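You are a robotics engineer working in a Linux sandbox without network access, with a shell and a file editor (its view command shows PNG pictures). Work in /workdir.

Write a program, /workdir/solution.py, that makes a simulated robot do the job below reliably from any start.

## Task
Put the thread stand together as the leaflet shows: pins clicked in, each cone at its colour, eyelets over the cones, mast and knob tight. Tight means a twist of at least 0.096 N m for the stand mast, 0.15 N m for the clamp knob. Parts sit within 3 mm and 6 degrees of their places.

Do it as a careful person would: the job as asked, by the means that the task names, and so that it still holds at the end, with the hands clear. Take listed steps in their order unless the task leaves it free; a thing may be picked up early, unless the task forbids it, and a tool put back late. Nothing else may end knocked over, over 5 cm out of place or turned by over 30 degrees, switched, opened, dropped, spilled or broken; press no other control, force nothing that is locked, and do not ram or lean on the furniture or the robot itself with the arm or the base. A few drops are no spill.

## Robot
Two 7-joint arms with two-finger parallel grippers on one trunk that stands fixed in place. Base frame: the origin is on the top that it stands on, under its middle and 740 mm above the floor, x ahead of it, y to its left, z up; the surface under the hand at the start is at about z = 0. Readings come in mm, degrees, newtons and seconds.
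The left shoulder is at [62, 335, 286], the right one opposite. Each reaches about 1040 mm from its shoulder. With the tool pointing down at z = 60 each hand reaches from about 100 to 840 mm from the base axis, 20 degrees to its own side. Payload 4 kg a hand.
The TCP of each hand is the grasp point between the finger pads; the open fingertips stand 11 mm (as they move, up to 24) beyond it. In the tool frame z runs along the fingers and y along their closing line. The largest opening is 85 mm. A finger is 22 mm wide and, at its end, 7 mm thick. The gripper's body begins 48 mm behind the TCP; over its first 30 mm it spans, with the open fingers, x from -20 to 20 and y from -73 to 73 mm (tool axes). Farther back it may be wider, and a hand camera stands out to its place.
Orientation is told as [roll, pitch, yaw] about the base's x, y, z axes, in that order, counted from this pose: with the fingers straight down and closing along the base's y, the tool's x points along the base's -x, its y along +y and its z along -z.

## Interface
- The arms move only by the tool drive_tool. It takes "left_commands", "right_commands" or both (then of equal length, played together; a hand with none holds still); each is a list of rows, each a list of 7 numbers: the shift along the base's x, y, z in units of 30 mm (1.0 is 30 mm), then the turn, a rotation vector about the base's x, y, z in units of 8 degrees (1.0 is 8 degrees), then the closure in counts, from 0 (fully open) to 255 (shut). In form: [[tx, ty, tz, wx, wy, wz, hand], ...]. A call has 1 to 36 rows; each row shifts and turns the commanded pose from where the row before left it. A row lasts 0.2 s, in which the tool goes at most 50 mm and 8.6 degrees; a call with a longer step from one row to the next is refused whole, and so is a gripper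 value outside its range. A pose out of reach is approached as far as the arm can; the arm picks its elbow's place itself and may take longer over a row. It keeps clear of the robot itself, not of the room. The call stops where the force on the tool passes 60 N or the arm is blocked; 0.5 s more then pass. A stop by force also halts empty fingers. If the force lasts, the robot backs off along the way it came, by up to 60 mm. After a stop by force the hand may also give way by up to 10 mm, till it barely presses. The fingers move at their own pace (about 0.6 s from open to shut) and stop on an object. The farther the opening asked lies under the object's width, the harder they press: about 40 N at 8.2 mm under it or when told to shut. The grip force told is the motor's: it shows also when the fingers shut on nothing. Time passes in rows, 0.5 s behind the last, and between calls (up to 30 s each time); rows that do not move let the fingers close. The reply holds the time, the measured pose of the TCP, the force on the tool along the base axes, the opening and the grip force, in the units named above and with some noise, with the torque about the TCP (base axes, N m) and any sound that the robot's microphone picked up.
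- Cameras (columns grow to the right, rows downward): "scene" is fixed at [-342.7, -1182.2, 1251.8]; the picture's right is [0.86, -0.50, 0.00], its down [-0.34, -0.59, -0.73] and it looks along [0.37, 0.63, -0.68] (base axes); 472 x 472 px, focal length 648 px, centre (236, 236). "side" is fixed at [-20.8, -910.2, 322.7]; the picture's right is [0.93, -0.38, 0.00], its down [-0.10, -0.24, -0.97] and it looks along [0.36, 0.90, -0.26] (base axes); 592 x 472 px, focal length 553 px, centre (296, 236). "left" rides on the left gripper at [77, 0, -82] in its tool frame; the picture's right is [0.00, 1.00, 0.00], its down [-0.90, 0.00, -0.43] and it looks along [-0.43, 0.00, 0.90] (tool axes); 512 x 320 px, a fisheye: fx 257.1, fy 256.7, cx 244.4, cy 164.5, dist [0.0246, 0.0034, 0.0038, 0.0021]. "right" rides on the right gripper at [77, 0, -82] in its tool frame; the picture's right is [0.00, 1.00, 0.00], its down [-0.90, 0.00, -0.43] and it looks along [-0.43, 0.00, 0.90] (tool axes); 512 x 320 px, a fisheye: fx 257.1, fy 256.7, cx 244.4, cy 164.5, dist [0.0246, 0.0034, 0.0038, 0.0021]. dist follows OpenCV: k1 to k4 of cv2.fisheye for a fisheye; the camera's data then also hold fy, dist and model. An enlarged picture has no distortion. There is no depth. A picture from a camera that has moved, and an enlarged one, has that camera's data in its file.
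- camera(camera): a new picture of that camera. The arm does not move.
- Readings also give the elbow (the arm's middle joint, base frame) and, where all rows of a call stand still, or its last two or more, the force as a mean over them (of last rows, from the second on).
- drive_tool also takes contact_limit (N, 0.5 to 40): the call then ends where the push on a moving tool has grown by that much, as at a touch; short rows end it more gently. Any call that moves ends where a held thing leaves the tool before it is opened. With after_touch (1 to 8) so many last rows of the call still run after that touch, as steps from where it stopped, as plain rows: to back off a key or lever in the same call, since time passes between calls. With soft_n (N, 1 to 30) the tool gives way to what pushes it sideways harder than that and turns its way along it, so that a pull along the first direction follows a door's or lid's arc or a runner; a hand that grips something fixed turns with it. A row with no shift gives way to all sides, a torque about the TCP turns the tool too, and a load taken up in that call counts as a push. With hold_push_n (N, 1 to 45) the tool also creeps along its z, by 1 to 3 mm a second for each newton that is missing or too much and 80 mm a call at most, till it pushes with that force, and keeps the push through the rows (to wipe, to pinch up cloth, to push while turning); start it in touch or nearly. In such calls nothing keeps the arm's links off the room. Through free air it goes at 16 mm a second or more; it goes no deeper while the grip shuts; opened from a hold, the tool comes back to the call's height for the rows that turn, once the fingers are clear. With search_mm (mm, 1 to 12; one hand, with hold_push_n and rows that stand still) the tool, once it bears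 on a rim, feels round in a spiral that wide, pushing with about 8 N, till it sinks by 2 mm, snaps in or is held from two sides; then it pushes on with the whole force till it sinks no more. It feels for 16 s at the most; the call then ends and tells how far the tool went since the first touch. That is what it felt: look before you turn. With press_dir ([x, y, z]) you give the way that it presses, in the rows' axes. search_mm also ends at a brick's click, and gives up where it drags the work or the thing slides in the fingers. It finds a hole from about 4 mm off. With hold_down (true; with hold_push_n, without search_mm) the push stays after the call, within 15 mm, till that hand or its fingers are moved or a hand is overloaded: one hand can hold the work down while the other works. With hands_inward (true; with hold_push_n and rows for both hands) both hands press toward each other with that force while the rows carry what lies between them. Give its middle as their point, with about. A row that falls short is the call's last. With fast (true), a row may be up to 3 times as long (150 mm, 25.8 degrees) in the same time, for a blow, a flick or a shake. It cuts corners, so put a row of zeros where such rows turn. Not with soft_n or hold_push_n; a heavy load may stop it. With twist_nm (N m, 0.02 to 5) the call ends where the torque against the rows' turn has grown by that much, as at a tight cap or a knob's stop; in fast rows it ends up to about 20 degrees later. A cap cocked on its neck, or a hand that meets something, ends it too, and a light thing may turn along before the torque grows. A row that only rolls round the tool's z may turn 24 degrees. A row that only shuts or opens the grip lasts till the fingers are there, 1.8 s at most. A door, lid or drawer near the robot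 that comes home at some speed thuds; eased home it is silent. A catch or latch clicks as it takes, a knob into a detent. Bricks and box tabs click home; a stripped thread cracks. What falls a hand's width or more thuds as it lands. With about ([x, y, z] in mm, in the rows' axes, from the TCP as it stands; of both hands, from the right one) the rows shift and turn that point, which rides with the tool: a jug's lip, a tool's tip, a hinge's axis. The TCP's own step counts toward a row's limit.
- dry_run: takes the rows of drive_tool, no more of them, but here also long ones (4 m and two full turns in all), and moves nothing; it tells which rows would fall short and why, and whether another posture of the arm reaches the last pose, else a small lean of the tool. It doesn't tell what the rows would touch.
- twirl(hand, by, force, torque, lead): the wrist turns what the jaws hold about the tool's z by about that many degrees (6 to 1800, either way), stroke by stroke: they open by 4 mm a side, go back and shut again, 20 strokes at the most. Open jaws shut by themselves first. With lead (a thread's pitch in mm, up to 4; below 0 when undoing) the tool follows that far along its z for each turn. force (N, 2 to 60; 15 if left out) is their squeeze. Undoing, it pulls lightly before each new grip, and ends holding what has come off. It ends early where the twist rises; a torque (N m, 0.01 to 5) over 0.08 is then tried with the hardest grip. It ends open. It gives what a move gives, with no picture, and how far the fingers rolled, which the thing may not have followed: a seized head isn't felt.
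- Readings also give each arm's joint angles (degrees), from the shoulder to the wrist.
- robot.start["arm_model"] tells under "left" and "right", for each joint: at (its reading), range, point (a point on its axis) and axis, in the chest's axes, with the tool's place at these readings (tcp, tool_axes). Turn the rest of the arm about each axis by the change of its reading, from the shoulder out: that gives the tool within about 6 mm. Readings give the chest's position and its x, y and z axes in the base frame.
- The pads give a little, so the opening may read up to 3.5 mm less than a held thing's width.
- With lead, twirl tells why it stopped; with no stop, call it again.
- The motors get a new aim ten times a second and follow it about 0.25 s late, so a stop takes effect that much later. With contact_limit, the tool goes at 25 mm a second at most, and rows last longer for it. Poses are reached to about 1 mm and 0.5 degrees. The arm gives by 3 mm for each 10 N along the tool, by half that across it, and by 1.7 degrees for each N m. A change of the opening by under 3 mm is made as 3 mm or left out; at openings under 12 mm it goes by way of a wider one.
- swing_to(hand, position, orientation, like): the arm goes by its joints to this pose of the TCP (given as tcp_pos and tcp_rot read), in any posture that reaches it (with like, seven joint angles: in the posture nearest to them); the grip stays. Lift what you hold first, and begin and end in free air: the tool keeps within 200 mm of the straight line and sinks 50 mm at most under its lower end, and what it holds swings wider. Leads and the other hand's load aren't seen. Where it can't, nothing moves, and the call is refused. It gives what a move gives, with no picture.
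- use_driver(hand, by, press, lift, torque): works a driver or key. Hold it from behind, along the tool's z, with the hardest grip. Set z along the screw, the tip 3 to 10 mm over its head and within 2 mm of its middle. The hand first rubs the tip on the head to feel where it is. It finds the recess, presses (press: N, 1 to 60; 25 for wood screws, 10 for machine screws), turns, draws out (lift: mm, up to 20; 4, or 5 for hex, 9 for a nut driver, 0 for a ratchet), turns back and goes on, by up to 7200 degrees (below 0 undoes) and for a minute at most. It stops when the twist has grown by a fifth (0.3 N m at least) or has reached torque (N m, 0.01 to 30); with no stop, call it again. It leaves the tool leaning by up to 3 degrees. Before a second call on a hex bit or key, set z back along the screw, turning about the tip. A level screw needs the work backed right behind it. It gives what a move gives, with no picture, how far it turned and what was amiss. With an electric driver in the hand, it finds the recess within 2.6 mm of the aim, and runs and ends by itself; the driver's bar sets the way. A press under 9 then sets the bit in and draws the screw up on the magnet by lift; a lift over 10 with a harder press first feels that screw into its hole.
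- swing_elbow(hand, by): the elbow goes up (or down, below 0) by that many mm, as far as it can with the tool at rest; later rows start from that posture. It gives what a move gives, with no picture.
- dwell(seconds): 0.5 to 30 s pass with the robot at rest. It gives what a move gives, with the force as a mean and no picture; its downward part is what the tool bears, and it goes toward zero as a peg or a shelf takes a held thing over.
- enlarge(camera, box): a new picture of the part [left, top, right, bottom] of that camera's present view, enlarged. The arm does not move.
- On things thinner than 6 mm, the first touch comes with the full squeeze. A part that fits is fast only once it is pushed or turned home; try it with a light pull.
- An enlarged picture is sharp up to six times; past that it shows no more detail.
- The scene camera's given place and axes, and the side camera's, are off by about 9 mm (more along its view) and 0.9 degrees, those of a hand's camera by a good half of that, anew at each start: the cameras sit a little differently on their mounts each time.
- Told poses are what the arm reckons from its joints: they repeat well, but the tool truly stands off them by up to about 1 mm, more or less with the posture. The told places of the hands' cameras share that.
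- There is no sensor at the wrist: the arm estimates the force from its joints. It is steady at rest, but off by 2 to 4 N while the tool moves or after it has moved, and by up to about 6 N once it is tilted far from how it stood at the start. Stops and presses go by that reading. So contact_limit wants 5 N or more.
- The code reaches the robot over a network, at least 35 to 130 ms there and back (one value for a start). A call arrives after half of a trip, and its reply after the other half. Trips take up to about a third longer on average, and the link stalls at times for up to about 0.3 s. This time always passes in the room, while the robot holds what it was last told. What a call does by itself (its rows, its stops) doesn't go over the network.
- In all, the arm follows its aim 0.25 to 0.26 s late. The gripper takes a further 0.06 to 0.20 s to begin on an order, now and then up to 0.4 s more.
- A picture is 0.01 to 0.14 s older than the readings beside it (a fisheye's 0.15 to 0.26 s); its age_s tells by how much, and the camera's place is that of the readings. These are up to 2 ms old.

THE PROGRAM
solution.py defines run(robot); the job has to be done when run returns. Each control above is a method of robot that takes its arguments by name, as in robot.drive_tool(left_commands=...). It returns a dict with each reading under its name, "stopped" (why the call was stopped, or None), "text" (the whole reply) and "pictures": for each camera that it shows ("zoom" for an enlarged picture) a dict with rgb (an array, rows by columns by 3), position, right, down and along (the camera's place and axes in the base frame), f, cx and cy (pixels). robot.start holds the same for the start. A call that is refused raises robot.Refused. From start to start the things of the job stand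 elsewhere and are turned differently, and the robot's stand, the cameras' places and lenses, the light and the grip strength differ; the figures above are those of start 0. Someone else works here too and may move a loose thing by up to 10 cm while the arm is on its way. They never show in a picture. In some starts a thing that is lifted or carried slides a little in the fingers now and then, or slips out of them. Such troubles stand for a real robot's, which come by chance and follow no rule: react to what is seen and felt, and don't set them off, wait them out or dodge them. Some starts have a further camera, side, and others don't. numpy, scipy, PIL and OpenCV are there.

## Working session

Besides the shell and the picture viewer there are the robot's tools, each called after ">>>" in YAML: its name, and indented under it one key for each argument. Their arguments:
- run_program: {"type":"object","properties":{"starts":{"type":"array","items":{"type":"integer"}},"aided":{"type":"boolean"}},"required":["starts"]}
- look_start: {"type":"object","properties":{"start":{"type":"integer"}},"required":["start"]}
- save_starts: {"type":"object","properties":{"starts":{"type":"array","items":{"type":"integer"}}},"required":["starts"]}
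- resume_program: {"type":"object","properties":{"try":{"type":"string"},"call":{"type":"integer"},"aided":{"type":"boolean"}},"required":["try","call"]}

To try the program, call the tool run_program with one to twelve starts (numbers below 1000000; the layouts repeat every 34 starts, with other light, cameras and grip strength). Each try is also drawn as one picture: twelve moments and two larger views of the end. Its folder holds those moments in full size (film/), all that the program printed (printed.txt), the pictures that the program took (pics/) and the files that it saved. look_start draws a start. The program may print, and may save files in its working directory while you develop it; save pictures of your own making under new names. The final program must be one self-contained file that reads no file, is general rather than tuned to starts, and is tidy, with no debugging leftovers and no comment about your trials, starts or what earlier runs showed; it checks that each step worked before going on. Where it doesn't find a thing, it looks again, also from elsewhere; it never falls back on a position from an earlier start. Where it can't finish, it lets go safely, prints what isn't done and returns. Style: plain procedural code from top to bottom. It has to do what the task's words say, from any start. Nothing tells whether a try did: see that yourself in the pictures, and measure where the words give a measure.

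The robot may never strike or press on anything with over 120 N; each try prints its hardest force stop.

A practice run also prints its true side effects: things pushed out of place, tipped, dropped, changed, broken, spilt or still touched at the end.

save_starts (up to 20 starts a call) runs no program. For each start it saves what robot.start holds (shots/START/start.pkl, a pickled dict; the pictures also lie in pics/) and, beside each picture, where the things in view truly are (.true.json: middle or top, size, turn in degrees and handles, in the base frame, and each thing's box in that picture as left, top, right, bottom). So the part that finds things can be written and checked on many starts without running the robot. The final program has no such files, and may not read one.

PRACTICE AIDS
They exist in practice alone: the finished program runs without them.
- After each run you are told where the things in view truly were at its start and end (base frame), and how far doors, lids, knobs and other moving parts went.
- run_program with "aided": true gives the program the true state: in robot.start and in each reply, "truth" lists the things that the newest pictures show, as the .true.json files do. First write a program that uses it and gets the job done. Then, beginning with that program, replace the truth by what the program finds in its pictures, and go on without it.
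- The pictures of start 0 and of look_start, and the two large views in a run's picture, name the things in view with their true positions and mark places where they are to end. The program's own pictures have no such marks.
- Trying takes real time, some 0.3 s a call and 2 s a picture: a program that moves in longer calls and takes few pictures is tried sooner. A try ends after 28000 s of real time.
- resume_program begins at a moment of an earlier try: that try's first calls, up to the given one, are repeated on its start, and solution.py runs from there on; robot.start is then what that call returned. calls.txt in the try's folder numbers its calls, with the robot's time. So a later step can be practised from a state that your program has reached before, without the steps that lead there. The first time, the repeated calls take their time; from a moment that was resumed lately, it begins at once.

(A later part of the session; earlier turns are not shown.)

>>> run_program:
  starts: [100,101,102,103,104,105,106,107,108,109,110,111]
  aided: true

```text
start 100: the program ran to its end; ended at 1577 s after 795 calls; force stops 0; side effects: none; picture: runs/037_start100/film.png
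truly, at the start (base frame, mm): stand base middle [335.0, 30.0, 17.0], turned -90.0 degrees; felt pad middle [386.0, -452.0, 5.0], turned -177.0 degrees; cone insert middle [185.0, 44.0, 22.0], turned -110.0 degrees; thread cone middle [467.0, 467.0, 54.0], turned 5.0 degrees; felt pad middle [108.0, -105.0, 5.0], turned 44.0 degrees; cone insert middle [151.0, 323.0, 22.0], turned -8.0 degrees; thread cone middle [457.0, 240.0, 54.0], turned 4.0 degrees; felt pad middle [212.0, -87.0, 5.0], turned 83.0 degrees; cone insert middle [337.0, 319.0, 22.0], turned 31.0 degrees; thread cone middle [370.0, 430.0, 54.0], turned 123.0 degrees; felt pad middle [410.0, -349.0, 5.0], turned 113.0 degrees; cone insert middle [185.0, 173.0, 22.0], turned -41.0 degrees; thread cone middle [472.0, 334.0, 54.0], turned 127.0 degrees; guide bar middle [458.0, 51.0, 5.0], turned -89.0 degrees; spool pin middle [495.0, -160.0, 56.0], turned 0.0 degrees; spool pin middle [495.0, -205.0, 56.0], turned 0.0 degrees
truly, at the end (base frame, mm): stand base middle [335.0, 30.0, 17.0], turned -90.0 degrees; felt pad middle [321.0, 150.0, 25.0], turned -102.0 degrees; cone insert middle [321.0, 150.0, 51.0], turned -126.0 degrees; thread cone middle [321.0, 149.0, 83.0], turned -40.0 degrees; felt pad middle [321.0, -90.0, 25.0], turned 87.0 degrees; cone insert middle [321.0, -89.0, 51.0], turned 67.0 degrees; thread cone middle [322.0, 70.0, 83.0], turned 4.0 degrees; felt pad middle [321.0, 70.0, 25.0], turned 53.0 degrees; cone insert middle [321.0, -10.0, 51.0], turned -59.0 degrees; thread cone middle [321.0, -10.0, 83.0], turned 48.0 degrees; felt pad middle [322.0, -10.0, 25.0], turned -52.0 degrees; cone insert middle [322.0, 70.0, 51.0], turned -57.0 degrees; thread cone middle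 [321.0, -90.0, 83.0], turned 67.0 degrees; guide bar middle [351.0, 29.0, 225.0], turned -90.0 degrees; spool pin middle [321.0, 150.0, 55.0], turned -30.0 degrees; spool pin middle [321.0, 70.0, 55.0], turned -30.0 degrees
the pad at the yellow mark: the pad slipped out of the right hand real 2613

start 101: the program ran to its end; ended at 1607 s after 723 calls; force stops 0; side effects: none; picture: runs/037_start101/film.png
truly, at the start (base frame, mm): stand base middle [289.0, 30.0, 17.0], turned -89.0 degrees; felt pad middle [295.0, -303.0, 5.0], turned 160.0 degrees; cone insert middle [233.0, 448.0, 22.0], turned -87.0 degrees; thread cone middle [397.0, 416.0, 54.0], turned -10.0 degrees; felt pad middle [347.0, -202.0, 5.0], turned 152.0 degrees; cone insert middle [192.0, 254.0, 22.0], turned -100.0 degrees; thread cone middle [323.0, 265.0, 54.0], turned -90.0 degrees; felt pad middle [86.0, -182.0, 5.0], turned -93.0 degrees; cone insert middle [129.0, -3.0, 22.0], turned -24.0 degrees; thread cone middle [180.0, 371.0, 54.0], turned -27.0 degrees; felt pad middle [310.0, -433.0, 5.0], turned -164.0 degrees; cone insert middle [136.0, 162.0, 22.0], turned -163.0 degrees; thread cone middle [422.0, 283.0, 54.0], turned -40.0 degrees; guide bar middle [427.0, 53.0, 5.0], turned -90.0 degrees; spool pin middle [445.0, -160.0, 56.0], turned 0.0 degrees; spool pin middle [445.0, -205.0, 56.0], turned 0.0 degrees
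truly, at the end (base frame, mm): stand base middle [290.0, 30.0, 17.0], turned -89.0 degrees; felt pad middle [275.0, 70.0, 25.0], turned 178.0 degrees; cone insert middle [278.0, -10.0, 51.0], turned -175.0 degrees; thread cone middle [273.0, 150.0, 83.0], turned -69.0 degrees; felt pad middle [273.0, 150.0, 25.0], turned 152.0 degrees; cone insert middle [273.0, 150.0, 51.0], turned -99.0 degrees; thread cone middle [275.0, 70.0, 83.0], turned -134.0 degrees; felt pad middle [277.0, -10.0, 25.0], turned -107.0 degrees; cone insert middle [279.0, -90.0, 51.0], turned 22.0 degrees; thread cone middle [277.0, -10.0, 83.0], turned -101.0 degrees; felt pad middle [279.0, -90.0, 25.0], turned 31.0 degrees; cone insert middle [275.0, 70.0, 51.0], turned -175.0 degrees; thread cone middle [278.0, -90.0, 83.0], turned -99.0 degrees; guide bar middle [307.0, 30.0, 225.0], turned -88.0 degrees; spool pin middle [273.0, 150.0, 55.0], turned -28.0 degrees; spool pin middle [275.0, 70.0, 55.0], turned -28.0 degrees
the pad at the yellow mark: the pad is not where it was real 2601

start 102: the program ran to its end; ended at 1417 s after 705 calls; force stops 0; side effects: none; picture: runs/037_start102/film.png
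truly, at the start (base frame, mm): stand base middle [216.0, 14.0, 17.0], turned 52.0 degrees; felt pad middle [388.0, -282.0, 5.0], turned -48.0 degrees; cone insert middle [240.0, 320.0, 22.0], turned 89.0 degrees; thread cone middle [425.0, 405.0, 54.0], turned -7.0 degrees; felt pad middle [217.0, -375.0, 5.0], turned -36.0 degrees; cone insert middle [210.0, 241.0, 22.0], turned -120.0 degrees; thread cone middle [564.0, 153.0, 54.0], turned 84.0 degrees; felt pad middle [211.0, -244.0, 5.0], turned -50.0 degrees; cone insert middle [464.0, 321.0, 22.0], turned 19.0 degrees; thread cone middle [256.0, 397.0, 54.0], turned -129.0 degrees; felt pad middle [330.0, -455.0, 5.0], turned 40.0 degrees; cone insert middle [537.0, 298.0, 22.0], turned -7.0 degrees; thread cone middle [446.0, 186.0, 54.0], turned 76.0 degrees; guide bar middle [460.0, -2.0, 5.0], turned -94.0 degrees; spool pin middle [495.0, -210.0, 56.0], turned 0.0 degrees; spool pin middle [495.0, -255.0, 56.0], turned 0.0 degrees
truly, at the end (base frame, mm): stand base middle [216.0, 14.0, 17.0], turned 52.0 degrees; felt pad middle [154.0, -89.0, 25.0], turned 19.0 degrees; cone insert middle [301.0, 101.0, 51.0], turned 51.0 degrees; thread cone middle [154.0, -89.0, 83.0], turned -104.0 degrees; felt pad middle [301.0, 101.0, 25.0], turned -15.0 degrees; cone insert middle [252.0, 38.0, 51.0], turned -127.0 degrees; thread cone middle [203.0, -26.0, 83.0], turned 2.0 degrees; felt pad middle [252.0, 38.0, 25.0], turned -58.0 degrees; cone insert middle [203.0, -25.0, 51.0], turned -48.0 degrees; thread cone middle [252.0, 37.0, 83.0], turned 118.0 degrees; felt pad middle [203.0, -26.0, 25.0], turned 137.0 degrees; cone insert middle [154.0, -89.0, 51.0], turned -106.0 degrees; thread cone middle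 [301.0, 100.0, 83.0], turned -7.0 degrees; guide bar middle [203.0, 25.0, 225.0], turned 53.0 degrees; spool pin middle [154.0, -89.0, 55.0], turned -7.0 degrees; spool pin middle [203.0, -26.0, 55.0], turned -23.0 degrees
 real 2455

start 103: the program ran to its end; ended at 1656 s after 706 calls; force stops 0; side effects: none; picture: runs/037_start103/film.png
truly, at the start (base frame, mm): stand base middle [288.0, 71.0, 17.0], turned -90.0 degrees; felt pad middle [74.0, -197.0, 5.0], turned 18.0 degrees; cone insert middle [305.0, 367.0, 22.0], turned -55.0 degrees; thread cone middle [469.0, 471.0, 54.0], turned -38.0 degrees; felt pad middle [180.0, -327.0, 5.0], turned -16.0 degrees; cone insert middle [150.0, 93.0, 22.0], turned -27.0 degrees; thread cone middle [266.0, 293.0, 54.0], turned 8.0 degrees; felt pad middle [218.0, -211.0, 5.0], turned 3.0 degrees; cone insert middle [150.0, 1.0, 22.0], turned -178.0 degrees; thread cone middle [168.0, 283.0, 54.0], turned 26.0 degrees; felt pad middle [112.0, -79.0, 5.0], turned -171.0 degrees; cone insert middle [150.0, 374.0, 22.0], turned -102.0 degrees; thread cone middle [430.0, 311.0, 54.0], turned -108.0 degrees; guide bar middle [416.0, 30.0, 5.0], turned 84.0 degrees; spool pin middle [445.0, -160.0, 56.0], turned 0.0 degrees; spool pin middle [445.0, -205.0, 56.0], turned 0.0 degrees
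truly, at the end (base frame, mm): stand base middle [288.0, 71.0, 17.0], turned -91.0 degrees; felt pad middle [273.0, -49.0, 25.0], turned -88.0 degrees; cone insert middle [275.0, 110.0, 51.0], turned -146.0 degrees; thread cone middle [276.0, 190.0, 83.0], turned -85.0 degrees; felt pad middle [275.0, 111.0, 25.0], turned -49.0 degrees; cone insert middle [276.0, 191.0, 51.0], turned -27.0 degrees; thread cone middle [275.0, 111.0, 83.0], turned 38.0 degrees; felt pad middle [276.0, 191.0, 25.0], turned 33.0 degrees; cone insert middle [274.0, 31.0, 51.0], turned -153.0 degrees; thread cone middle [274.0, 31.0, 83.0], turned 71.0 degrees; felt pad middle [274.0, 31.0, 25.0], turned -171.0 degrees; cone insert middle [273.0, -49.0, 51.0], turned 168.0 degrees; thread cone middle [274.0, -49.0, 83.0], turned -169.0 degrees; guide bar middle [305.0, 70.0, 225.0], turned -90.0 degrees; spool pin middle [276.0, 191.0, 55.0], turned -30.0 degrees; spool pin middle [275.0, 111.0, 55.0], turned -30.0 degrees
 real 2655

start 104: the program ran to its end; ended at 1517 s after 689 calls; force stops 0; side effects: none; picture: runs/037_start104/film.png
truly, at the start (base frame, mm): stand base middle [335.0, 80.0, 17.0], turned -90.0 degrees; felt pad middle [290.0, -293.0, 5.0], turned -124.0 degrees; cone insert middle [204.0, 188.0, 22.0], turned -39.0 degrees; thread cone middle [366.0, 535.0, 54.0], turned 103.0 degrees; felt pad middle [625.0, -297.0, 5.0], turned 156.0 degrees; cone insert middle [154.0, 277.0, 22.0], turned 62.0 degrees; thread cone middle [366.0, 306.0, 54.0], turned 84.0 degrees; felt pad middle [354.0, -183.0, 5.0], turned -168.0 degrees; cone insert middle [196.0, 123.0, 22.0], turned -46.0 degrees; thread cone middle [163.0, 434.0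, 54.0], turned -14.0 degrees; felt pad middle [285.0, -439.0, 5.0], turned -68.0 degrees; cone insert middle [280.0, 294.0, 22.0], turned 51.0 degrees; thread cone middle [476.0, 302.0, 54.0], turned 166.0 degrees; guide bar middle [470.0, 108.0, 5.0], turned -87.0 degrees; spool pin middle [495.0, -110.0, 56.0], turned 0.0 degrees; spool pin middle [495.0, -155.0, 56.0], turned 0.0 degrees
truly, at the end (base frame, mm): stand base middle [335.0, 80.0, 17.0], turned -90.0 degrees; felt pad middle [322.0, 40.0, 25.0], turned -110.0 degrees; cone insert middle [321.0, 120.0, 51.0], turned -54.0 degrees; thread cone middle [321.0, 199.0, 83.0], turned 43.0 degrees; felt pad middle [321.0, 200.0, 25.0], turned -144.0 degrees; cone insert middle [321.0, -40.0, 51.0], turned 139.0 degrees; thread cone middle [321.0, 119.0, 83.0], turned 24.0 degrees; felt pad middle [321.0, 120.0, 25.0], turned -153.0 degrees; cone insert middle [321.0, 200.0, 51.0], turned -62.0 degrees; thread cone middle [320.0, 40.0, 83.0], turned -119.0 degrees; felt pad middle [321.0, -39.0, 25.0], turned 24.0 degrees; cone insert middle [321.0, 40.0, 51.0], turned 49.0 degrees; thread cone middle [320.0, -41.0, 83.0], turned 106.0 degrees; guide bar middle [352.0, 79.0, 225.0], turned -89.0 degrees; spool pin middle [321.0, 200.0, 55.0], turned -30.0 degrees; spool pin middle [321.0, 120.0, 56.0], turned -30.0 degrees
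 real 2662

start 105: the program ran to its end; ended at 1667 s after 728 calls; force stops 0; side effects: none; picture: runs/037_start105/film.png
truly, at the start (base frame, mm): stand base middle [333.0, -21.0, 17.0], turned -91.0 degrees; felt pad middle [270.0, -363.0, 5.0], turned 56.0 degrees; cone insert middle [166.0, 115.0, 22.0], turned -168.0 degrees; thread cone middle [460.0, 515.0, 54.0], turned -154.0 degrees; felt pad middle [406.0, -267.0, 5.0], turned 120.0 degrees; cone insert middle [190.0, 347.0, 22.0], turned -64.0 degrees; thread cone middle [457.0, 182.0, 54.0], turned -89.0 degrees; felt pad middle [675.0, -408.0, 5.0], turned 36.0 degrees; cone insert middle [201.0, 248.0, 22.0], turned -8.0 degrees; thread cone middle [275.0, 447.0, 54.0], turned 72.0 degrees; felt pad middle [136.0, -58.0, 5.0], turned 132.0 degrees; cone insert middle [405.0, 415.0, 22.0], turned 35.0 degrees; thread cone middle [421.0, 285.0, 54.0], turned -147.0 degrees; guide bar middle [461.0, 6.0, 5.0], turned -87.0 degrees; spool pin middle [495.0, -210.0, 56.0], turned 0.0 degrees; spool pin middle [495.0, -255.0, 56.0], turned 0.0 degrees
truly, at the end (base frame, mm): stand base middle [333.0, -22.0, 17.0], turned -91.0 degrees; felt pad middle [319.0, -61.0, 25.0], turned 130.0 degrees; cone insert middle [320.0, 19.0, 51.0], turned 177.0 degrees; thread cone middle [322.0, 98.0, 83.0], turned 145.0 degrees; felt pad middle [320.0, 19.0, 25.0], turned 161.0 degrees; cone insert middle [317.0, -141.0, 51.0], turned -36.0 degrees; thread cone middle [321.0, 19.0, 83.0], turned -139.0 degrees; felt pad middle [322.0, 99.0, 25.0], turned 92.0 degrees; cone insert middle [318.0, -61.0, 51.0], turned -23.0 degrees; thread cone middle [319.0, -61.0, 83.0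], turned -19.0 degrees; felt pad middle [317.0, -141.0, 25.0], turned 176.0 degrees; cone insert middle [322.0, 99.0, 51.0], turned -49.0 degrees; thread cone middle [317.0, -141.0, 83.0], turned 152.0 degrees; guide bar middle [349.0, -22.0, 225.0], turned -90.0 degrees; spool pin middle [322.0, 99.0, 55.0], turned -31.0 degrees; spool pin middle [320.0, 19.0, 55.0], turned -31.0 degrees
the pin at the yellow mark: the pin slipped out of the right hand; the red cone: the red cone is not where it was real 2733

start 106: the program ran to its end; ended at 1586 s after 687 calls; force stops 0; side effects: none; picture: runs/037_start106/film.png
truly, at the start (base frame, mm): stand base middle [304.0, 101.0, 17.0], turned -78.0 degrees; felt pad middle [387.0, -127.0, 5.0], turned -77.0 degrees; cone insert middle [606.0, 329.0, 22.0], turned 113.0 degrees; thread cone middle [506.0, 515.0, 54.0], turned 61.0 degrees; felt pad middle [364.0, -243.0, 5.0], turned 33.0 degrees; cone insert middle [479.0, 409.0, 22.0], turned -65.0 degrees; thread cone middle [467.0, 245.0, 54.0], turned -5.0 degrees; felt pad middle [149.0, -385.0, 5.0], turned -172.0 degrees; cone insert middle [219.0, 345.0, 22.0], turned 115.0 degrees; thread cone middle [302.0, 494.0, 54.0], turned -104.0 degrees; felt pad middle [413.0, -363.0, 5.0], turned -154.0 degrees; cone insert middle [539.0, 332.0, 22.0], turned 60.0 degrees; thread cone middle [418.0, 338.0, 54.0], turned -10.0 degrees; guide bar middle [470.0, 64.0, 5.0], turned 82.0 degrees; spool pin middle [495.0, -160.0, 56.0], turned 0.0 degrees; spool pin middle [495.0, -205.0, 56.0], turned 0.0 degrees
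truly, at the end (base frame, mm): stand base middle [304.0, 101.0, 17.0], turned -78.0 degrees; felt pad middle [266.0, 216.0, 25.0], turned -52.0 degrees; cone insert middle [299.0, 59.0, 51.0], turned -11.0 degrees; thread cone middle [266.0, 216.0, 83.0], turned -3.0 degrees; felt pad middle [283.0, 138.0, 25.0], turned 46.0 degrees; cone insert middle [283.0, 137.0, 51.0], turned -145.0 degrees; thread cone middle [282.0, 136.0, 83.0], turned -39.0 degrees; felt pad middle [316.0, -19.0, 25.0], turned -176.0 degrees; cone insert middle [315.0, -19.0, 51.0], turned 96.0 degrees; thread cone middle [299.0, 59.0, 83.0], turned 178.0 degrees; felt pad middle [299.0, 60.0, 25.0], turned 53.0 degrees; cone insert middle [266.0, 216.0, 51.0], turned 11.0 degrees; thread cone middle [316.0, -19.0, 83.0], turned -58.0 degrees; guide bar middle [321.0, 104.0, 225.0], turned -78.0 degrees; spool pin middle [266.0, 216.0, 55.0], turned -18.0 degrees; spool pin middle [283.0, 137.0, 55.0], turned -33.0 degrees
 real 2824

start 107: the program ran to its end; ended at 678 s after 492 calls; force stops 0; side effects: none; picture: runs/037_start107/film.png
truly, at the start (base frame, mm): stand base middle [383.0, 5.0, 17.0], turned -179.0 degrees; felt pad middle [-91.0, 32.0, 5.0], turned 95.0 degrees; cone insert middle [501.0, 120.0, 22.0], turned 148.0 degrees; thread cone middle [839.0, -94.0, 54.0], turned 162.0 degrees; felt pad middle [187.0, -336.0, 5.0], turned 149.0 degrees; cone insert middle [759.0, 14.0, 22.0], turned -119.0 degrees; thread cone middle [632.0, -133.0, 54.0], turned -170.0 degrees; felt pad middle [250.0, 149.0, 5.0], turned 118.0 degrees; cone insert middle [473.0, 185.0, 22.0], turned -3.0 degrees; thread cone middle [652.0, 15.0, 54.0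], turned -66.0 degrees; felt pad middle [158.0, 247.0, 5.0], turned -150.0 degrees; cone insert middle [722.0, 222.0, 22.0], turned 127.0 degrees; thread cone middle [720.0, -96.0, 54.0], turned -69.0 degrees; guide bar middle [450.0, -114.0, 5.0], turned -180.0 degrees; spool pin middle [240.0, -145.0, 56.0], turned -90.0 degrees; spool pin middle [195.0, -145.0, 56.0], turned -90.0 degrees
truly, at the end (base frame, mm): stand base middle [383.0, 5.0, 17.0], turned -179.0 degrees; felt pad middle [-91.0, 32.0, 5.0], turned 95.0 degrees; cone insert middle [501.0, 120.0, 22.0], turned 148.0 degrees; thread cone middle [839.0, -94.0, 54.0], turned 162.0 degrees; felt pad middle [187.0, -336.0, 5.0], turned 149.0 degrees; cone insert middle [759.0, 14.0, 22.0], turned -119.0 degrees; thread cone middle [632.0, -133.0, 54.0], turned -170.0 degrees; felt pad middle [250.0, 149.0, 5.0], turned 118.0 degrees; cone insert middle [473.0, 185.0, 22.0], turned -3.0 degrees; thread cone middle [652.0, 15.0, 54.0], turned -66.0 degrees; felt pad middle [158.0, 247.0, 5.0], turned -150.0 degrees; cone insert middle [722.0, 222.0, 22.0], turned 127.0 degrees; thread cone middle [720.0, -96.0, 54.0], turned -69.0 degrees; guide bar middle [450.0, -114.0, 5.0], turned -180.0 degrees; spool pin middle [503.0, 22.0, 55.0], turned -48.0 degrees; spool pin middle [384.0, 153.0, 50.0], turned -39.0 degrees
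the pin at the red mark: the pin does not go on; the pin at the green mark: the right hand has no clear way; the pin at the green mark: the right hand has no clear way; the pin at the green mark: the right hand has no clear way; the pin at the green mark: the right hand has no clear way; the pin at the green mark: the right hand has no clear way; the pin at the green mark: the right hand has no clear way; the pin at the green mark: the right hand has no clear way; the pin at the green mark: the  real 945

start 108: the program ran to its end; ended at 1668 s after 718 calls; force stops 0; side effects: none; picture: runs/037_start108/film.png
truly, at the start (base frame, mm): stand base middle [285.0, 30.0, 17.0], turned -90.0 degrees; felt pad middle [353.0, -416.0, 5.0], turned -29.0 degrees; cone insert middle [202.0, 246.0, 22.0], turned -160.0 degrees; thread cone middle [449.0, 381.0, 54.0], turned 179.0 degrees; felt pad middle [282.0, -303.0, 5.0], turned 39.0 degrees; cone insert middle [315.0, 254.0, 22.0], turned 97.0 degrees; thread cone middle [396.0, 277.0, 54.0], turned -5.0 degrees; felt pad middle [76.0, -229.0, 5.0], turned -73.0 degrees; cone insert middle [138.0, 43.0, 22.0], turned 39.0 degrees; thread cone middle [207.0, 504.0, 54.0], turned -169.0 degrees; felt pad middle [231.0, -207.0, 5.0], turned -113.0 degrees; cone insert middle [489.0, 264.0, 22.0], turned -163.0 degrees; thread cone middle [272.0, 374.0, 54.0], turned 41.0 degrees; guide bar middle [430.0, 33.0, 5.0], turned -80.0 degrees; spool pin middle [445.0, -160.0, 56.0], turned 0.0 degrees; spool pin middle [445.0, -205.0, 56.0], turned 0.0 degrees
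truly, at the end (base frame, mm): stand base middle [285.0, 30.0, 17.0], turned -90.0 degrees; felt pad middle [272.0, -90.0, 25.0], turned -128.0 degrees; cone insert middle [271.0, -10.0, 51.0], turned -176.0 degrees; thread cone middle [271.0, 149.0, 83.0], turned 127.0 degrees; felt pad middle [271.0, 70.0, 25.0], turned 55.0 degrees; cone insert middle [271.0, 70.0, 51.0], turned 95.0 degrees; thread cone middle [271.0, 69.0, 83.0], turned -50.0 degrees; felt pad middle [271.0, -10.0, 25.0], turned -180.0 degrees; cone insert middle [271.0, -90.0, 51.0], turned 10.0 degrees; thread cone middle [270.0, -11.0, 83.0], turned 87.0 degrees; felt pad middle [272.0, 150.0, 25.0], turned -81.0 degrees; cone insert middle [272.0, 150.0, 51.0], turned 136.0 degrees; thread cone middle [271.0, -90.0, 83.0], turned -34.0 degrees; guide bar middle [302.0, 29.0, 225.0], turned -89.0 degrees; spool pin middle [271.0, 150.0, 55.0], turned -30.0 degrees; spool pin middle [271.0, 70.0, 55.0], turned -30.0 degrees
the pad at the red mark: the pad is not where it was real 2671

start 109: the program ran to its end; ended at 3456 s after 1359 calls; force stops 0; side effects: none; picture: runs/037_start109/film.png
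truly, at the start (base frame, mm): stand base middle [326.0, 104.0, 17.0], turned -93.0 degrees; felt pad middle [655.0, -180.0, 5.0], turned -49.0 degrees; cone insert middle [194.0, 106.0, 22.0], turned -103.0 degrees; thread cone middle [468.0, 556.0, 54.0], turned -145.0 degrees; felt pad middle [276.0, -294.0, 5.0], turned -166.0 degrees; cone insert middle [161.0, 180.0, 22.0], turned -170.0 degrees; thread cone middle [461.0, 332.0, 54.0], turned -4.0 degrees; felt pad middle [296.0, -138.0, 5.0], turned 114.0 degrees; cone insert middle [263.0, 343.0, 22.0], turned 104.0 degrees; thread cone middle [227.0, 494.0, 54.0], turned -95.0 degrees; felt pad middle [153.0, -12.0, 5.0], turned -90.0 degrees; cone insert middle [312.0, 424.0, 22.0], turned -64.0 degrees; thread cone middle [522.0, 429.0, 54.0], turned 123.0 degrees; guide bar middle [489.0, 100.0, 5.0], turned -88.0 degrees; spool pin middle [495.0, -110.0, 56.0], turned 0.0 degrees; spool pin middle [495.0, -155.0, 56.0], turned 0.0 degrees
truly, at the end (base frame, mm): stand base middle [326.0, 104.0, 17.0], turned -93.0 degrees; felt pad middle [655.0, -180.0, 5.0], turned -49.0 degrees; cone insert middle [194.0, 106.0, 22.0], turned -103.0 degrees; thread cone middle [468.0, 556.0, 54.0], turned -145.0 degrees; felt pad middle [276.0, -294.0, 5.0], turned -166.0 degrees; cone insert middle [161.0, 180.0, 22.0], turned -170.0 degrees; thread cone middle [461.0, 332.0, 54.0], turned -4.0 degrees; felt pad middle [296.0, -138.0, 5.0], turned 114.0 degrees; cone insert middle [263.0, 343.0, 22.0], turned 104.0 degrees; thread cone middle [227.0, 494.0, 54.0], turned -95.0 degrees; felt pad middle [153.0, -12.0, 5.0], turned -90.0 degrees; cone insert middle [312.0, 424.0, 22.0], turned -64.0 degrees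; thread cone middle [522.0, 429.0, 54.0], turned 123.0 degrees; guide bar middle [489.0, 100.0, 5.0], turned -88.0 degrees; spool pin middle [320.0, 224.0, 55.0], turned 72.0 degrees; spool pin middle [315.0, 145.0, 55.0], turned -33.0 degrees
the pin at the blue mark: the pin slipped out of the right hand; the pin at the blue mark: no hand can take the pin; the pin at the blue mark: no hand can take the pin; the pin at the blue mark: the pin is not where it was; the pin at the blue mark: no hand can take the pin; the pin at the blue mark: no hand can take the pin; the pin at the blue mark: no hand can take the pin; the pin at the blue mark: the fingers did not get round the pin; not done: the pin at the blue mark, the pad at the red  real 3480

start 110: the program did not end by itself; ended at 123 s after 86 calls; force stops 0; side effects: none; picture: runs/037_start110/film.png
truly, at the start (base frame, mm): stand base middle [335.0, -20.0, 17.0], turned -90.0 degrees; felt pad middle [549.0, -305.0, 5.0], turned 81.0 degrees; cone insert middle [341.0, 472.0, 22.0], turned -48.0 degrees; thread cone middle [452.0, 392.0, 54.0], turned 85.0 degrees; felt pad middle [187.0, -46.0, 5.0], turned -68.0 degrees; cone insert middle [235.0, 379.0, 22.0], turned 176.0 degrees; thread cone middle [470.0, 212.0, 54.0], turned 50.0 degrees; felt pad middle [427.0, -355.0, 5.0], turned 138.0 degrees; cone insert middle [172.0, 292.0, 22.0], turned -95.0 degrees; thread cone middle [333.0, 357.0, 54.0], turned 10.0 degrees; felt pad middle [255.0, -246.0, 5.0], turned -129.0 degrees; cone insert middle [229.0, 208.0, 22.0], turned 134.0 degrees; thread cone middle [569.0, 279.0, 54.0], turned -34.0 degrees; guide bar middle [459.0, -1.0, 5.0], turned -88.0 degrees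; spool pin middle [495.0, -210.0, 56.0], turned 0.0 degrees; spool pin middle [495.0, -255.0, 56.0], turned 0.0 degrees
truly, at the end (base frame, mm): stand base middle [335.0, -20.0, 17.0], turned -90.0 degrees; felt pad middle [549.0, -305.0, 5.0], turned 81.0 degrees; cone insert middle [341.0, 472.0, 22.0], turned -48.0 degrees; thread cone middle [452.0, 392.0, 54.0], turned 85.0 degrees; felt pad middle [187.0, -46.0, 5.0], turned -68.0 degrees; cone insert middle [235.0, 379.0, 22.0], turned 176.0 degrees; thread cone middle [470.0, 212.0, 54.0], turned 50.0 degrees; felt pad middle [427.0, -355.0, 5.0], turned 138.0 degrees; cone insert middle [172.0, 292.0, 22.0], turned -95.0 degrees; thread cone middle [333.0, 357.0, 54.0], turned 10.0 degrees; felt pad middle [255.0, -246.0, 5.0], turned -129.0 degrees; cone insert middle [229.0, 208.0, 22.0], turned 134.0 degrees; thread cone middle [569.0, 279.0, 54.0], turned -34.0 degrees; guide bar middle [459.0, -1.0, 5.0], turned -88.0 degrees; spool pin middle [495.0, -210.0, 56.0], turned 0.0 degrees; spool pin middle [495.0, -255.0, 56.0], turned 0.0 degrees

start 111: the program ran to its end; ended at 2569 s after 1065 calls; force stops 0; side effects: none; picture: runs/037_start111/film.png
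truly, at the start (base frame, mm): stand base middle [287.0, -20.0, 17.0], turned -107.0 degrees; felt pad middle [358.0, -272.0, 5.0], turned -139.0 degrees; cone insert middle [354.0, 414.0, 22.0], turned 32.0 degrees; thread cone middle [589.0, 383.0, 54.0], turned 39.0 degrees; felt pad middle [228.0, -254.0, 5.0], turned -73.0 degrees; cone insert middle [449.0, 155.0, 22.0], turned 5.0 degrees; thread cone middle [379.0, 247.0, 54.0], turned 13.0 degrees; felt pad middle [279.0, -378.0, 5.0], turned -7.0 degrees; cone insert middle [105.0, 164.0, 22.0], turned -120.0 degrees; thread cone middle [210.0, 471.0, 54.0], turned -77.0 degrees; felt pad middle [599.0, -370.0, 5.0], turned 107.0 degrees; cone insert middle [218.0, 320.0, 22.0], turned 113.0 degrees; thread cone middle [469.0, 314.0, 54.0], turned -119.0 degrees; guide bar middle [489.0, -14.0, 5.0], turned -84.0 degrees; spool pin middle [495.0, -210.0, 56.0], turned 0.0 degrees; spool pin middle [495.0, -255.0, 56.0], turned 0.0 degrees
truly, at the end (base frame, mm): stand base middle [287.0, -21.0, 17.0], turned -107.0 degrees; felt pad middle [286.0, 22.0, 25.0], turned -93.0 degrees; cone insert middle [285.0, 22.0, 51.0], turned 15.0 degrees; thread cone middle [308.0, 97.0, 83.0], turned -15.0 degrees; felt pad middle [262.0, -55.0, 25.0], turned -74.0 degrees; cone insert middle [309.0, 98.0, 51.0], turned -26.0 degrees; thread cone middle [286.0, 21.0, 83.0], turned -44.0 degrees; felt pad middle [239.0, -131.0, 25.0], turned 54.0 degrees; cone insert middle [239.0, -131.0, 51.0], turned -153.0 degrees; thread cone middle [262.0, -55.0, 83.0], turned 96.0 degrees; felt pad middle [310.0, 98.0, 25.0], turned -120.0 degrees; cone insert middle [262.0, -55.0, 51.0], turned 95.0 degrees; thread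 cone middle [239.0, -131.0, 83.0], turned 161.0 degrees; guide bar middle [303.0, -26.0, 225.0], turned -107.0 degrees; spool pin middle [309.0, 98.0, 55.0], turned -32.0 degrees; spool pin middle [286.0, 22.0, 55.0], turned -32.0 degrees
the pad at the green mark: the pad slipped out of the right hand; the pad at the green mark: the pad slipped out of the right hand; the insert at the green mark: the insert is not where it was; the yellow cone: the yellow cone slipped out of the left hand; the yellow cone: the yellow cone is not where it was; the guide bar: the fingers did not get round the bar real 3525
```

```bash
cd /workdir; free -m; ls runs/037_start110; tail -5 runs/037_start110/log.txt | cut -c1-200; tail -5 runs/037_start110/printed.txt; tail -3 runs/037_start110/calls.txt; dmesg 2>/dev/null | tail -5; cat /sys/fs/cgroup/memory.max /sys/fs/cgroup/memory.events 2>/dev/null
```

```text
               total        used        free      shared  buff/cache   available
Mem:            3984         392        2849          13         996        3592
Swap:              0           0           0
calls.txt
film
film.png
job008.pkl
log.txt
pics
printed.txt
solution.py
view034.pkl
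[75 108]    dry_r l [335.6 -19.9 169.8] [  0.1   0.1 127.9] F[-1.8  1.1 -0.3] op 85.1/0.2 q[29, 30, -32, 98, 19, 56, -17] ['every row is in reach']
[78 111]    dry_r l [382.  -78.1 205. ] [  0.1 -21.9 128.4] F[-2.1  0.2 -2.4] op 85.1/0.0 q[41, 53, -27, 49, 18, 102, -11] ['every row is in reach']
[81 116]    dry_r l [335.8 -90.1 180.3] [  -0.2    0.  -151.7] F[-3.3 -1.3 -2. ] op 85.1/0.0 q[50, 33, -10, 85, 6, 61, -90] ['every row is in reach']
[84 119]    dry_r l [336.2  50.2 279.7] [  -0.2    0.  -151.7] F[-2.1  1.8  0.6] op 85.1/0.0 q[37, 13, -10, 95, 2, 70, -76] ['every row is in reach']
[86 123] mount left 1 [ 0.  -0.6  9.4  0.2 -0.3 -0.1] [318.4 -21.6   0. ] 0.05
84 119.0 s dry_run
85 123.1 s drive_tool
86 123.2 s enlarge
```

```bash
cd /workdir && grep -h -E "BAR" runs/037_*/log.txt | cut -c1-50 | awk '{printf "%s ",$5} END{print ""}'; grep -h PADTRY runs/037_*/log.txt | awk '{printf "%s%s:%s:%s ",substr($4,1,1),$5,$7,$8} END{print ""}'; W=150 dev/E 037_start109; W=150 dev/E 037_start111;  W=150 dev/E 037_start105; W=150 dev/E 037_start100
```

```text
0.01 -0.01 -0.59 0.59 -0.14 0.79 0.15 0.22 0.33 0.85 -0.06 0.65 -0.25 0.06 -0.21 0.78 -1.08 -0.37 
r0:-0.1:ok l0:-0.1:ok r0:-0.1:ok l0:-0.1:ok l0:-0.0:ok l0:-0.0:ok l0:-0.1:ok r0:-0.3:ok r0:0.1:ok r0:0.1:ok l0:-0.4:ok r0:0.1:ok l0:-0.5:ok l0:-0.5:ok l0:-0.6:ok l0:-0.5:ok r0:-0.2:ok l0:-0.6:ok l0:-0.5:ok r0:-0.3:ok r0:-0.2:ok r0:-0.2:ok r0:-0.5:ok r0:-0.5:ok r0:-0.0:ok l0:-0.2:ok r0:-0.1:ok r0:0.2:ok l0:-0.6:ok l0:-0.6:ok l0:-0.6:ok l0:-0.8:ok r0:-0.5:ok r0:-0.5:ok l0:-0.1:ok r0:-0.5:ok 
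[192 310] pin at blue mark: pin slipped out of right hand
[351 760] found table [272. -57.8 9.7] 91
[351 760] pin at blue mark: no hand can take pin
[508 1209] found table [361.9 -61.8 7.8] 89
   +1
[692 1697] found table [308.8 38.8 23.5] 90
[695 1712] pin at blue mark: pin is not where it was
[852 2094] found table [309.7 38.8 3.5] 90
[852 2094] pin at blue mark: no hand can take pin
[1020 2530] found table [268.2 -58. 9.5] 91
   +1
[1191 3002] found table [387.4 198.6 3.5] 90
   +1
[1345 3416] found table [294.9 -31.2 18.3] 74
[1355 3448] pin at blue mark: fingers did not get round pin
[1359 3456] not done: pin at blue mark, pad at red mark, pad at green mark, pad at yellow mark, pad at blue mark, insert at red mark, insert at green 
[271 481] pad at green mark: pad slipped out of right hand
[280 496] found table [ 358. -271.5 0. ] 0
   +1
[310 566] found table [ 358. -269.4 0. ] 0
[461 868] insert at green mark: insert is not where it was
[479 906] found table [380.4 342.6 0. ] 0
[640 1242] yellow cone: yellow cone slipped out of left hand
[752 1503] found table [468.8 171.3 35.5] 100
[763 1558] yellow cone: yellow cone is not where it was
[833 1728] found table [472.2 176.3 28. ] 95
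[847 1789] PUT DOWN left
[870 1848] found table [627.4 451.7 0. ] 0
[967 2181] guide bar: fingers did not get round bar
[981 2213] found table [520. -14.9 0. ] 0
[170 264] pin at yellow mark: pin slipped out of right hand
[191 306] found table [258.3 -54. 23.5] 90
[514 937] red cone: red cone is not where it was
[523 955] found table [509. 468.1 0. ] 0
[309 480] pad at yellow mark: pad slipped out of right hand
[330 517] found table [ 411.1 -349.5 0. ] 0
[723 1278] PUT DOWN right
[744 1312] found table [ 444.1 -501. 0. ] 0
```

```bash
cd /workdir && cat dev/v1.py dev/off.py; dev/L 037_start109 | sed -n '/pin at the blue/,$p' | grep -v dry_r | head -60 | cut -c1-170
```

```text
exec(open('/workdir/dev/off.py').read())
ims=[]
for a in sys.argv[1:]:
    a,*k=a.split(':'); D=pickle.load(open(f'/workdir/runs/{a}.pkl','rb'))
    for i in (k[0] if k else '0'):
        p=D['P'][int(i)]; im=cv2.resize(p['rgb'],(390,390),interpolation=cv2.INTER_AREA); cv2.putText(im,a[4:],(3,14),0,.5,(255,255,0)); ims.append(im)
mont(ims,4)
import glob,pickle,time,sys,os
for f in sorted(glob.glob('/workdir/src/*.py')): exec(compile(open(f).read(),f,'exec'))
A=np.array; np.set_printoptions(suppress=True,precision=2,linewidth=200)
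def up(x,y,z=0,yaw=0): return (A([x,y,z],float),turn([0,0,yaw]))
RUNS=sorted(glob.glob('/workdir/runs/019_*'))
def load(R):
    G=pickle.load(open(R+'/geo.pkl','rb')); job=dict(mount={h:np.zeros(6) for h in HANDS},shoulder=G['shoulder'],lens=G['lens'],things=[])
    if os.path.exists(R+'/mount.pkl'): job['mount']=pickle.load(open(R+'/mount.pkl','rb'))
    return G,job
def tbase(G):
    t=[t for t in G['truth'] if t['name']=='stand base'][0]; R=turn([0,0,t['yaw']]); return (A([*t['centre'][:2],0])-14*R[:,1],R)
def overlay(job,pic,shape,pose,im=None,col=(0,255,0)):
    cam=camera_of(pic,job['mount'][pic['hand']]); e=visible_edges(pic,cam,shape,pose,()); im=pic['rgb'].copy() if im is None else im
    for u,v in project(cam,out_of(pose,e[:,:3])): cv2.circle(im,(int(round(u*8)),int(round(v*8))),5,col,-1,cv2.LINE_AA,3)
    return im
def mont(ims,cols,path='/workdir/tmp/m.png',scale=1):
    ims=[np.dstack([i]*3) if i.ndim==2 else i for i in ims]; ims=[np.clip(i*255,0,255).astype(np.uint8) if i.dtype!=np.uint8 else i for i in ims]
    ims+=[ims[0]*0]*(-len(ims)%cols); M=np.vstack([np.hstack(ims[k:k+cols]) for k in range(0,len(ims),cols)])
    cv2.imwrite(path,cv2.resize(M,None,fx=scale,fy=scale,interpolation=cv2.INTER_AREA)[...,::-1])
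[173 277] ===== the pin at the blue mark
[173 277] plan pin seat 19.5 right cpu 0
[173 277] PICK pin right [495.4 -244.7 6. ] yaw,pitch [-135. -0.]
[176 282] fit pin [495.1 -245. 6. ] -89.9 d [-0.3 -0.3 0. ] share 0.91
[177 288] drive r [495.2 -244.1 105.5] [-0.3 0. -134.7] F[0.3 -0.2 0. ] op 27.5/0.0 q[11, 32, 1, 103, -1, 44, 35] []
[180 291] fit pin [494.7 -245.2 6. ] -89.9 d [-0.4 -0.2 0. ] share 0.83
[181 294] drive r [494.8 -244.7 94. ] [-0.3 0. -134.7] F[1. -0.7 0.9] op 27.5/0.0 q[11, 33, 1, 104, -1, 42, 35] []
[185 300] held pin [-0.2 0.3 88.1] d [0.3 0.3 0.1] tilt 0.3 share 0.88 true off [151.2 -401.5 97.7] tilt 1
[185 300] picked r [494.6 -245. 188.7] [-0.3 0. -134.7] F[0.9 0.8 0.5] op 8.0/26.1 q[11, 25, 0, 97, 0, 57, 35]
[188 304] fit base [312.1 104.5 0.2] -93.3 d [-0.1 0.1 0. ] share 1.00
[189 304] held pin [-0.1 0.2 88.1] d [0. -0.1 -0. ] tilt 0.2 share 0.92 true off [139.1 -80.3 135.3] tilt 1
[190 307] drive r [297.2 -27.5 181.5] [0. 0. -123.3] F[1. 0. 0.8] op 0.0/20.8 q[45, 19, -7, 108, 3, 52, 1] ['heard: thud', 'stopped in row 4 (right hand): the held thing 
[192 310] PRINT the pin at the blue mark: the pin slipped out of the right hand
[192 310] FIND AGAIN pin
[201 326] free pin [302.1 -21.1 5.3] -93.3 tilt 0.0 d [-3.1 -5.8 0. ] share 0.42
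[201 326] SPOTF pin (array([244.6, -88.4, 2.5]), 50, 78) 0.29 cpu 7
[204 344] swing r [379.2 -214. 430.5] [-0.1 -0.2 -159.7] F[0.7 -0.5 0.5] op 85.1/0.0 q[15, 4, -4, 79, 0, 96, 0] []
[213 359] free pin [303. -19.7 5.3] -93.3 tilt 0.0 d [-2.2 -4.4 0. ] share 0.19
[213 359] SPOTF pin (array([329.5, 75.7, 42.1]), 75, 104) 0.13 cpu 8
[213 359] free pin [247.4 -92.6 16. ] 62.1 tilt 88.8 d [2.8 -4.1 13.5] share 0.19
[218 384] swing l [379.8 446.3 430.6] [0.2 0. -159.9] F[-0.9 0. 0.3] op 85.1/0.0 q[-12, 3, 8, 80, 0, 96, 1] []
[250 427] SPOTF pin (array([411.3, 653.7, 3.5]), 10, 90) 0.43 cpu 22
[261 479] swing l [380. 445.6 430.7] [-0.1 -0.1 -159.8] F[0.9 0.9 0.3] op 85.1/0.2 q[-19, 3, 0, 79, 0, 96, 0] []
[264 484] SPOTF pin (array([272.3, 727.7, 3.5]), -92, 90) 0.10 cpu 2
[264 484] SPOTF pin (array([427.4, 636.4, 2.5]), 29, 78) 0.56 cpu 20
[273 532] SPOTF pin (array([662.1, 726.2, 2.5]), -120, 78) 0.08 cpu 4
[305 587] SPOTF pin (array([267.4, 69.4, 2.5]), -91, 78) 0.38 cpu 26
[316 640] SPOTF pin (array([290.1, -63.6, 2.5]), 78, 78) 0.22 cpu 7
[327 672] swing r [380. -213.8 430.8] [0. 0.2 -159.9] F[0.5 -0.7 0.2] op 85.1/0.0 q[19, 3, 0, 80, 0, 96, 0] []
[330 678] SPOTF pin (array([247.6, -92.5, 11.5]), 56, 85) 0.23 cpu 8
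[330 678] free pin [289.4 -65.9 2.5] 74.2 tilt 78.0 d [-0.7 -2.2 0. ] share 0.11
[330 678] SPOTF pin (array([272.1, -57.2, 3.5]), -2, 90) 0.30 cpu 23
[339 726] free pin [491.4 -241. 6. ] -89.9 tilt 0.0 d [-4. 3.7 0. ] share 0.40
[339 726] SPOTF pin (array([272.1, -57.7, 9.7]), 177, 91) 0.28 cpu 7
[342 745] swing r [380. -213.9 430.3] [-0.1 0. -160.2] F[-1.8 0. 0.3] op 85.1/0.0 q[11, 4, -8, 79, 0, 96, 0] []
[351 760] SPOTF pin (array([228.7, -70.3, 2.5]), 36, 78) 0.13 cpu 8
[351 760] free pin [272. -57.8 9.7] 177.1 tilt 91.2 d [-0.1 -0.2 0. ] share 0.38
[351 760] found table [272. -57.8 9.7] 91
[351 760] plan pin seat inf None cpu 0
[351 760] plan pin table inf None cpu 0
[351 760] PRINT the pin at the blue mark: no hand can take the pin
[351 760] FIND AGAIN pin
[354 780] swing r [379.8 -214. 430.8] [-0.2 -0.1 -160.1] F[-0.5 0.1 -0.2] op 85.1/0.1 q[11, 4, -8, 79, 0, 96, 0] []
[363 795] free pin [491.7 -240.8 6. ] -89.9 tilt 0.0 d [-3.7 3.9 0. ] share 0.42
[363 795] free pin [301.3 -18. 5.3] -93.3 tilt 0.0 d [-3.8 -2.8 0. ] share 0.30
[363 795] SPOTF pin (array([362.3, -62.5, 7.8]), 172, 89) 0.27 cpu 7
[366 812] swing r [379.8 -214.1 430.2] [0. 0. -159.9] F[-0.4 -1.9 0.5] op 85.1/0.0 q[14, 4, -5, 79, 0, 96, 0] []
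[375 827] free pin [302.2 -16.7 5.3] -93.3 tilt 0.0 d [-2.9 -1.5 0. ] share 0.17
[375 827] SPOTF pin (array([391.7, 24.1, 34.8]), 26, 100) 0.13 cpu 8
[375 827] free pin [361.9 -61.8 7.8] 172.6 tilt 89.3 d [-0.3 0.7 0. ] share 0.34
[380 851] swing l [395.4 389.4 430.3] [-0.1 -0.3 -170. ] F[0.6 -0.1 -0.1] op 85.1/0.0 q[-3, 3, 7, 79, 0, 96, 0] []
[406 887] SPOTF pin (array([265.4, -49.6, 23.5]), 87, 90) 0.35 cpu 19
[414 931] swing l [380.1 213.2 430.5] [0. -0.2 160. ] F[-0.2 -0.1 0. ] op 85.1/0.1 q[15, 4, -4, 79, 0, 96, 0] []
[420 940] SPOTF pin (array([307.9, 39.3, 23.5]), -100, 90) 0.25 cpu 8
[429 968] SPOTF pin (array([312. , 64.6, 2.5]), -100, 78) 0.12 cpu 8
[429 968] free pin [309.3 38.9 23.5] -101.8 tilt 90.0 d [1.4 -0.5 0. ] share 0.20
[429 968] SPOTF pin (array([384.9, 150.9, 3.5]), 87, 90) 0.28 cpu 18
[438 1018] swing l [380.4 213.9 430.4] [0.1 0. 159.9] F[0.6 0.8 -0.1] op 85.1/0.1 q[19, 3, 0, 79, 0, 96, 0] []
[441 1023] SPOTF pin (array([379.8, 8.4, 6.8]), 96, 79) 0.20 cpu 7
[450 1053] SPOTF pin (array([287.4, -35.9, 2.5]), 78, 78) 0.14 cpu 7
```

View /workdir/runs/037_start109/film.png

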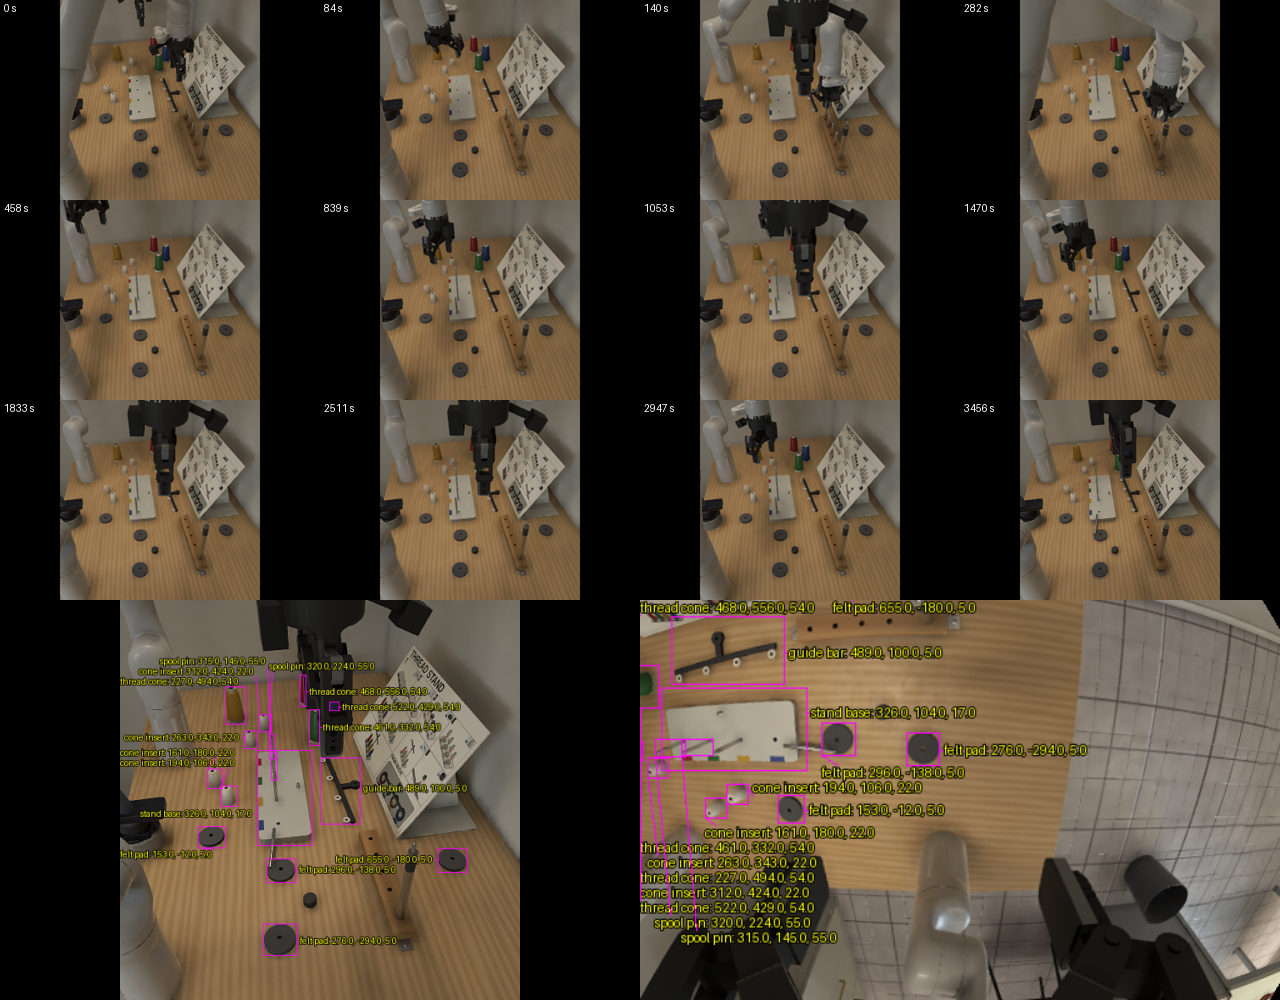

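```bash
cd /workdir && python3 dev/v1.py 037_start109/view201:012 037_start109/view213:0 037_start109/view316:012 037_start109/view330:1
```

```text
(no output)
```

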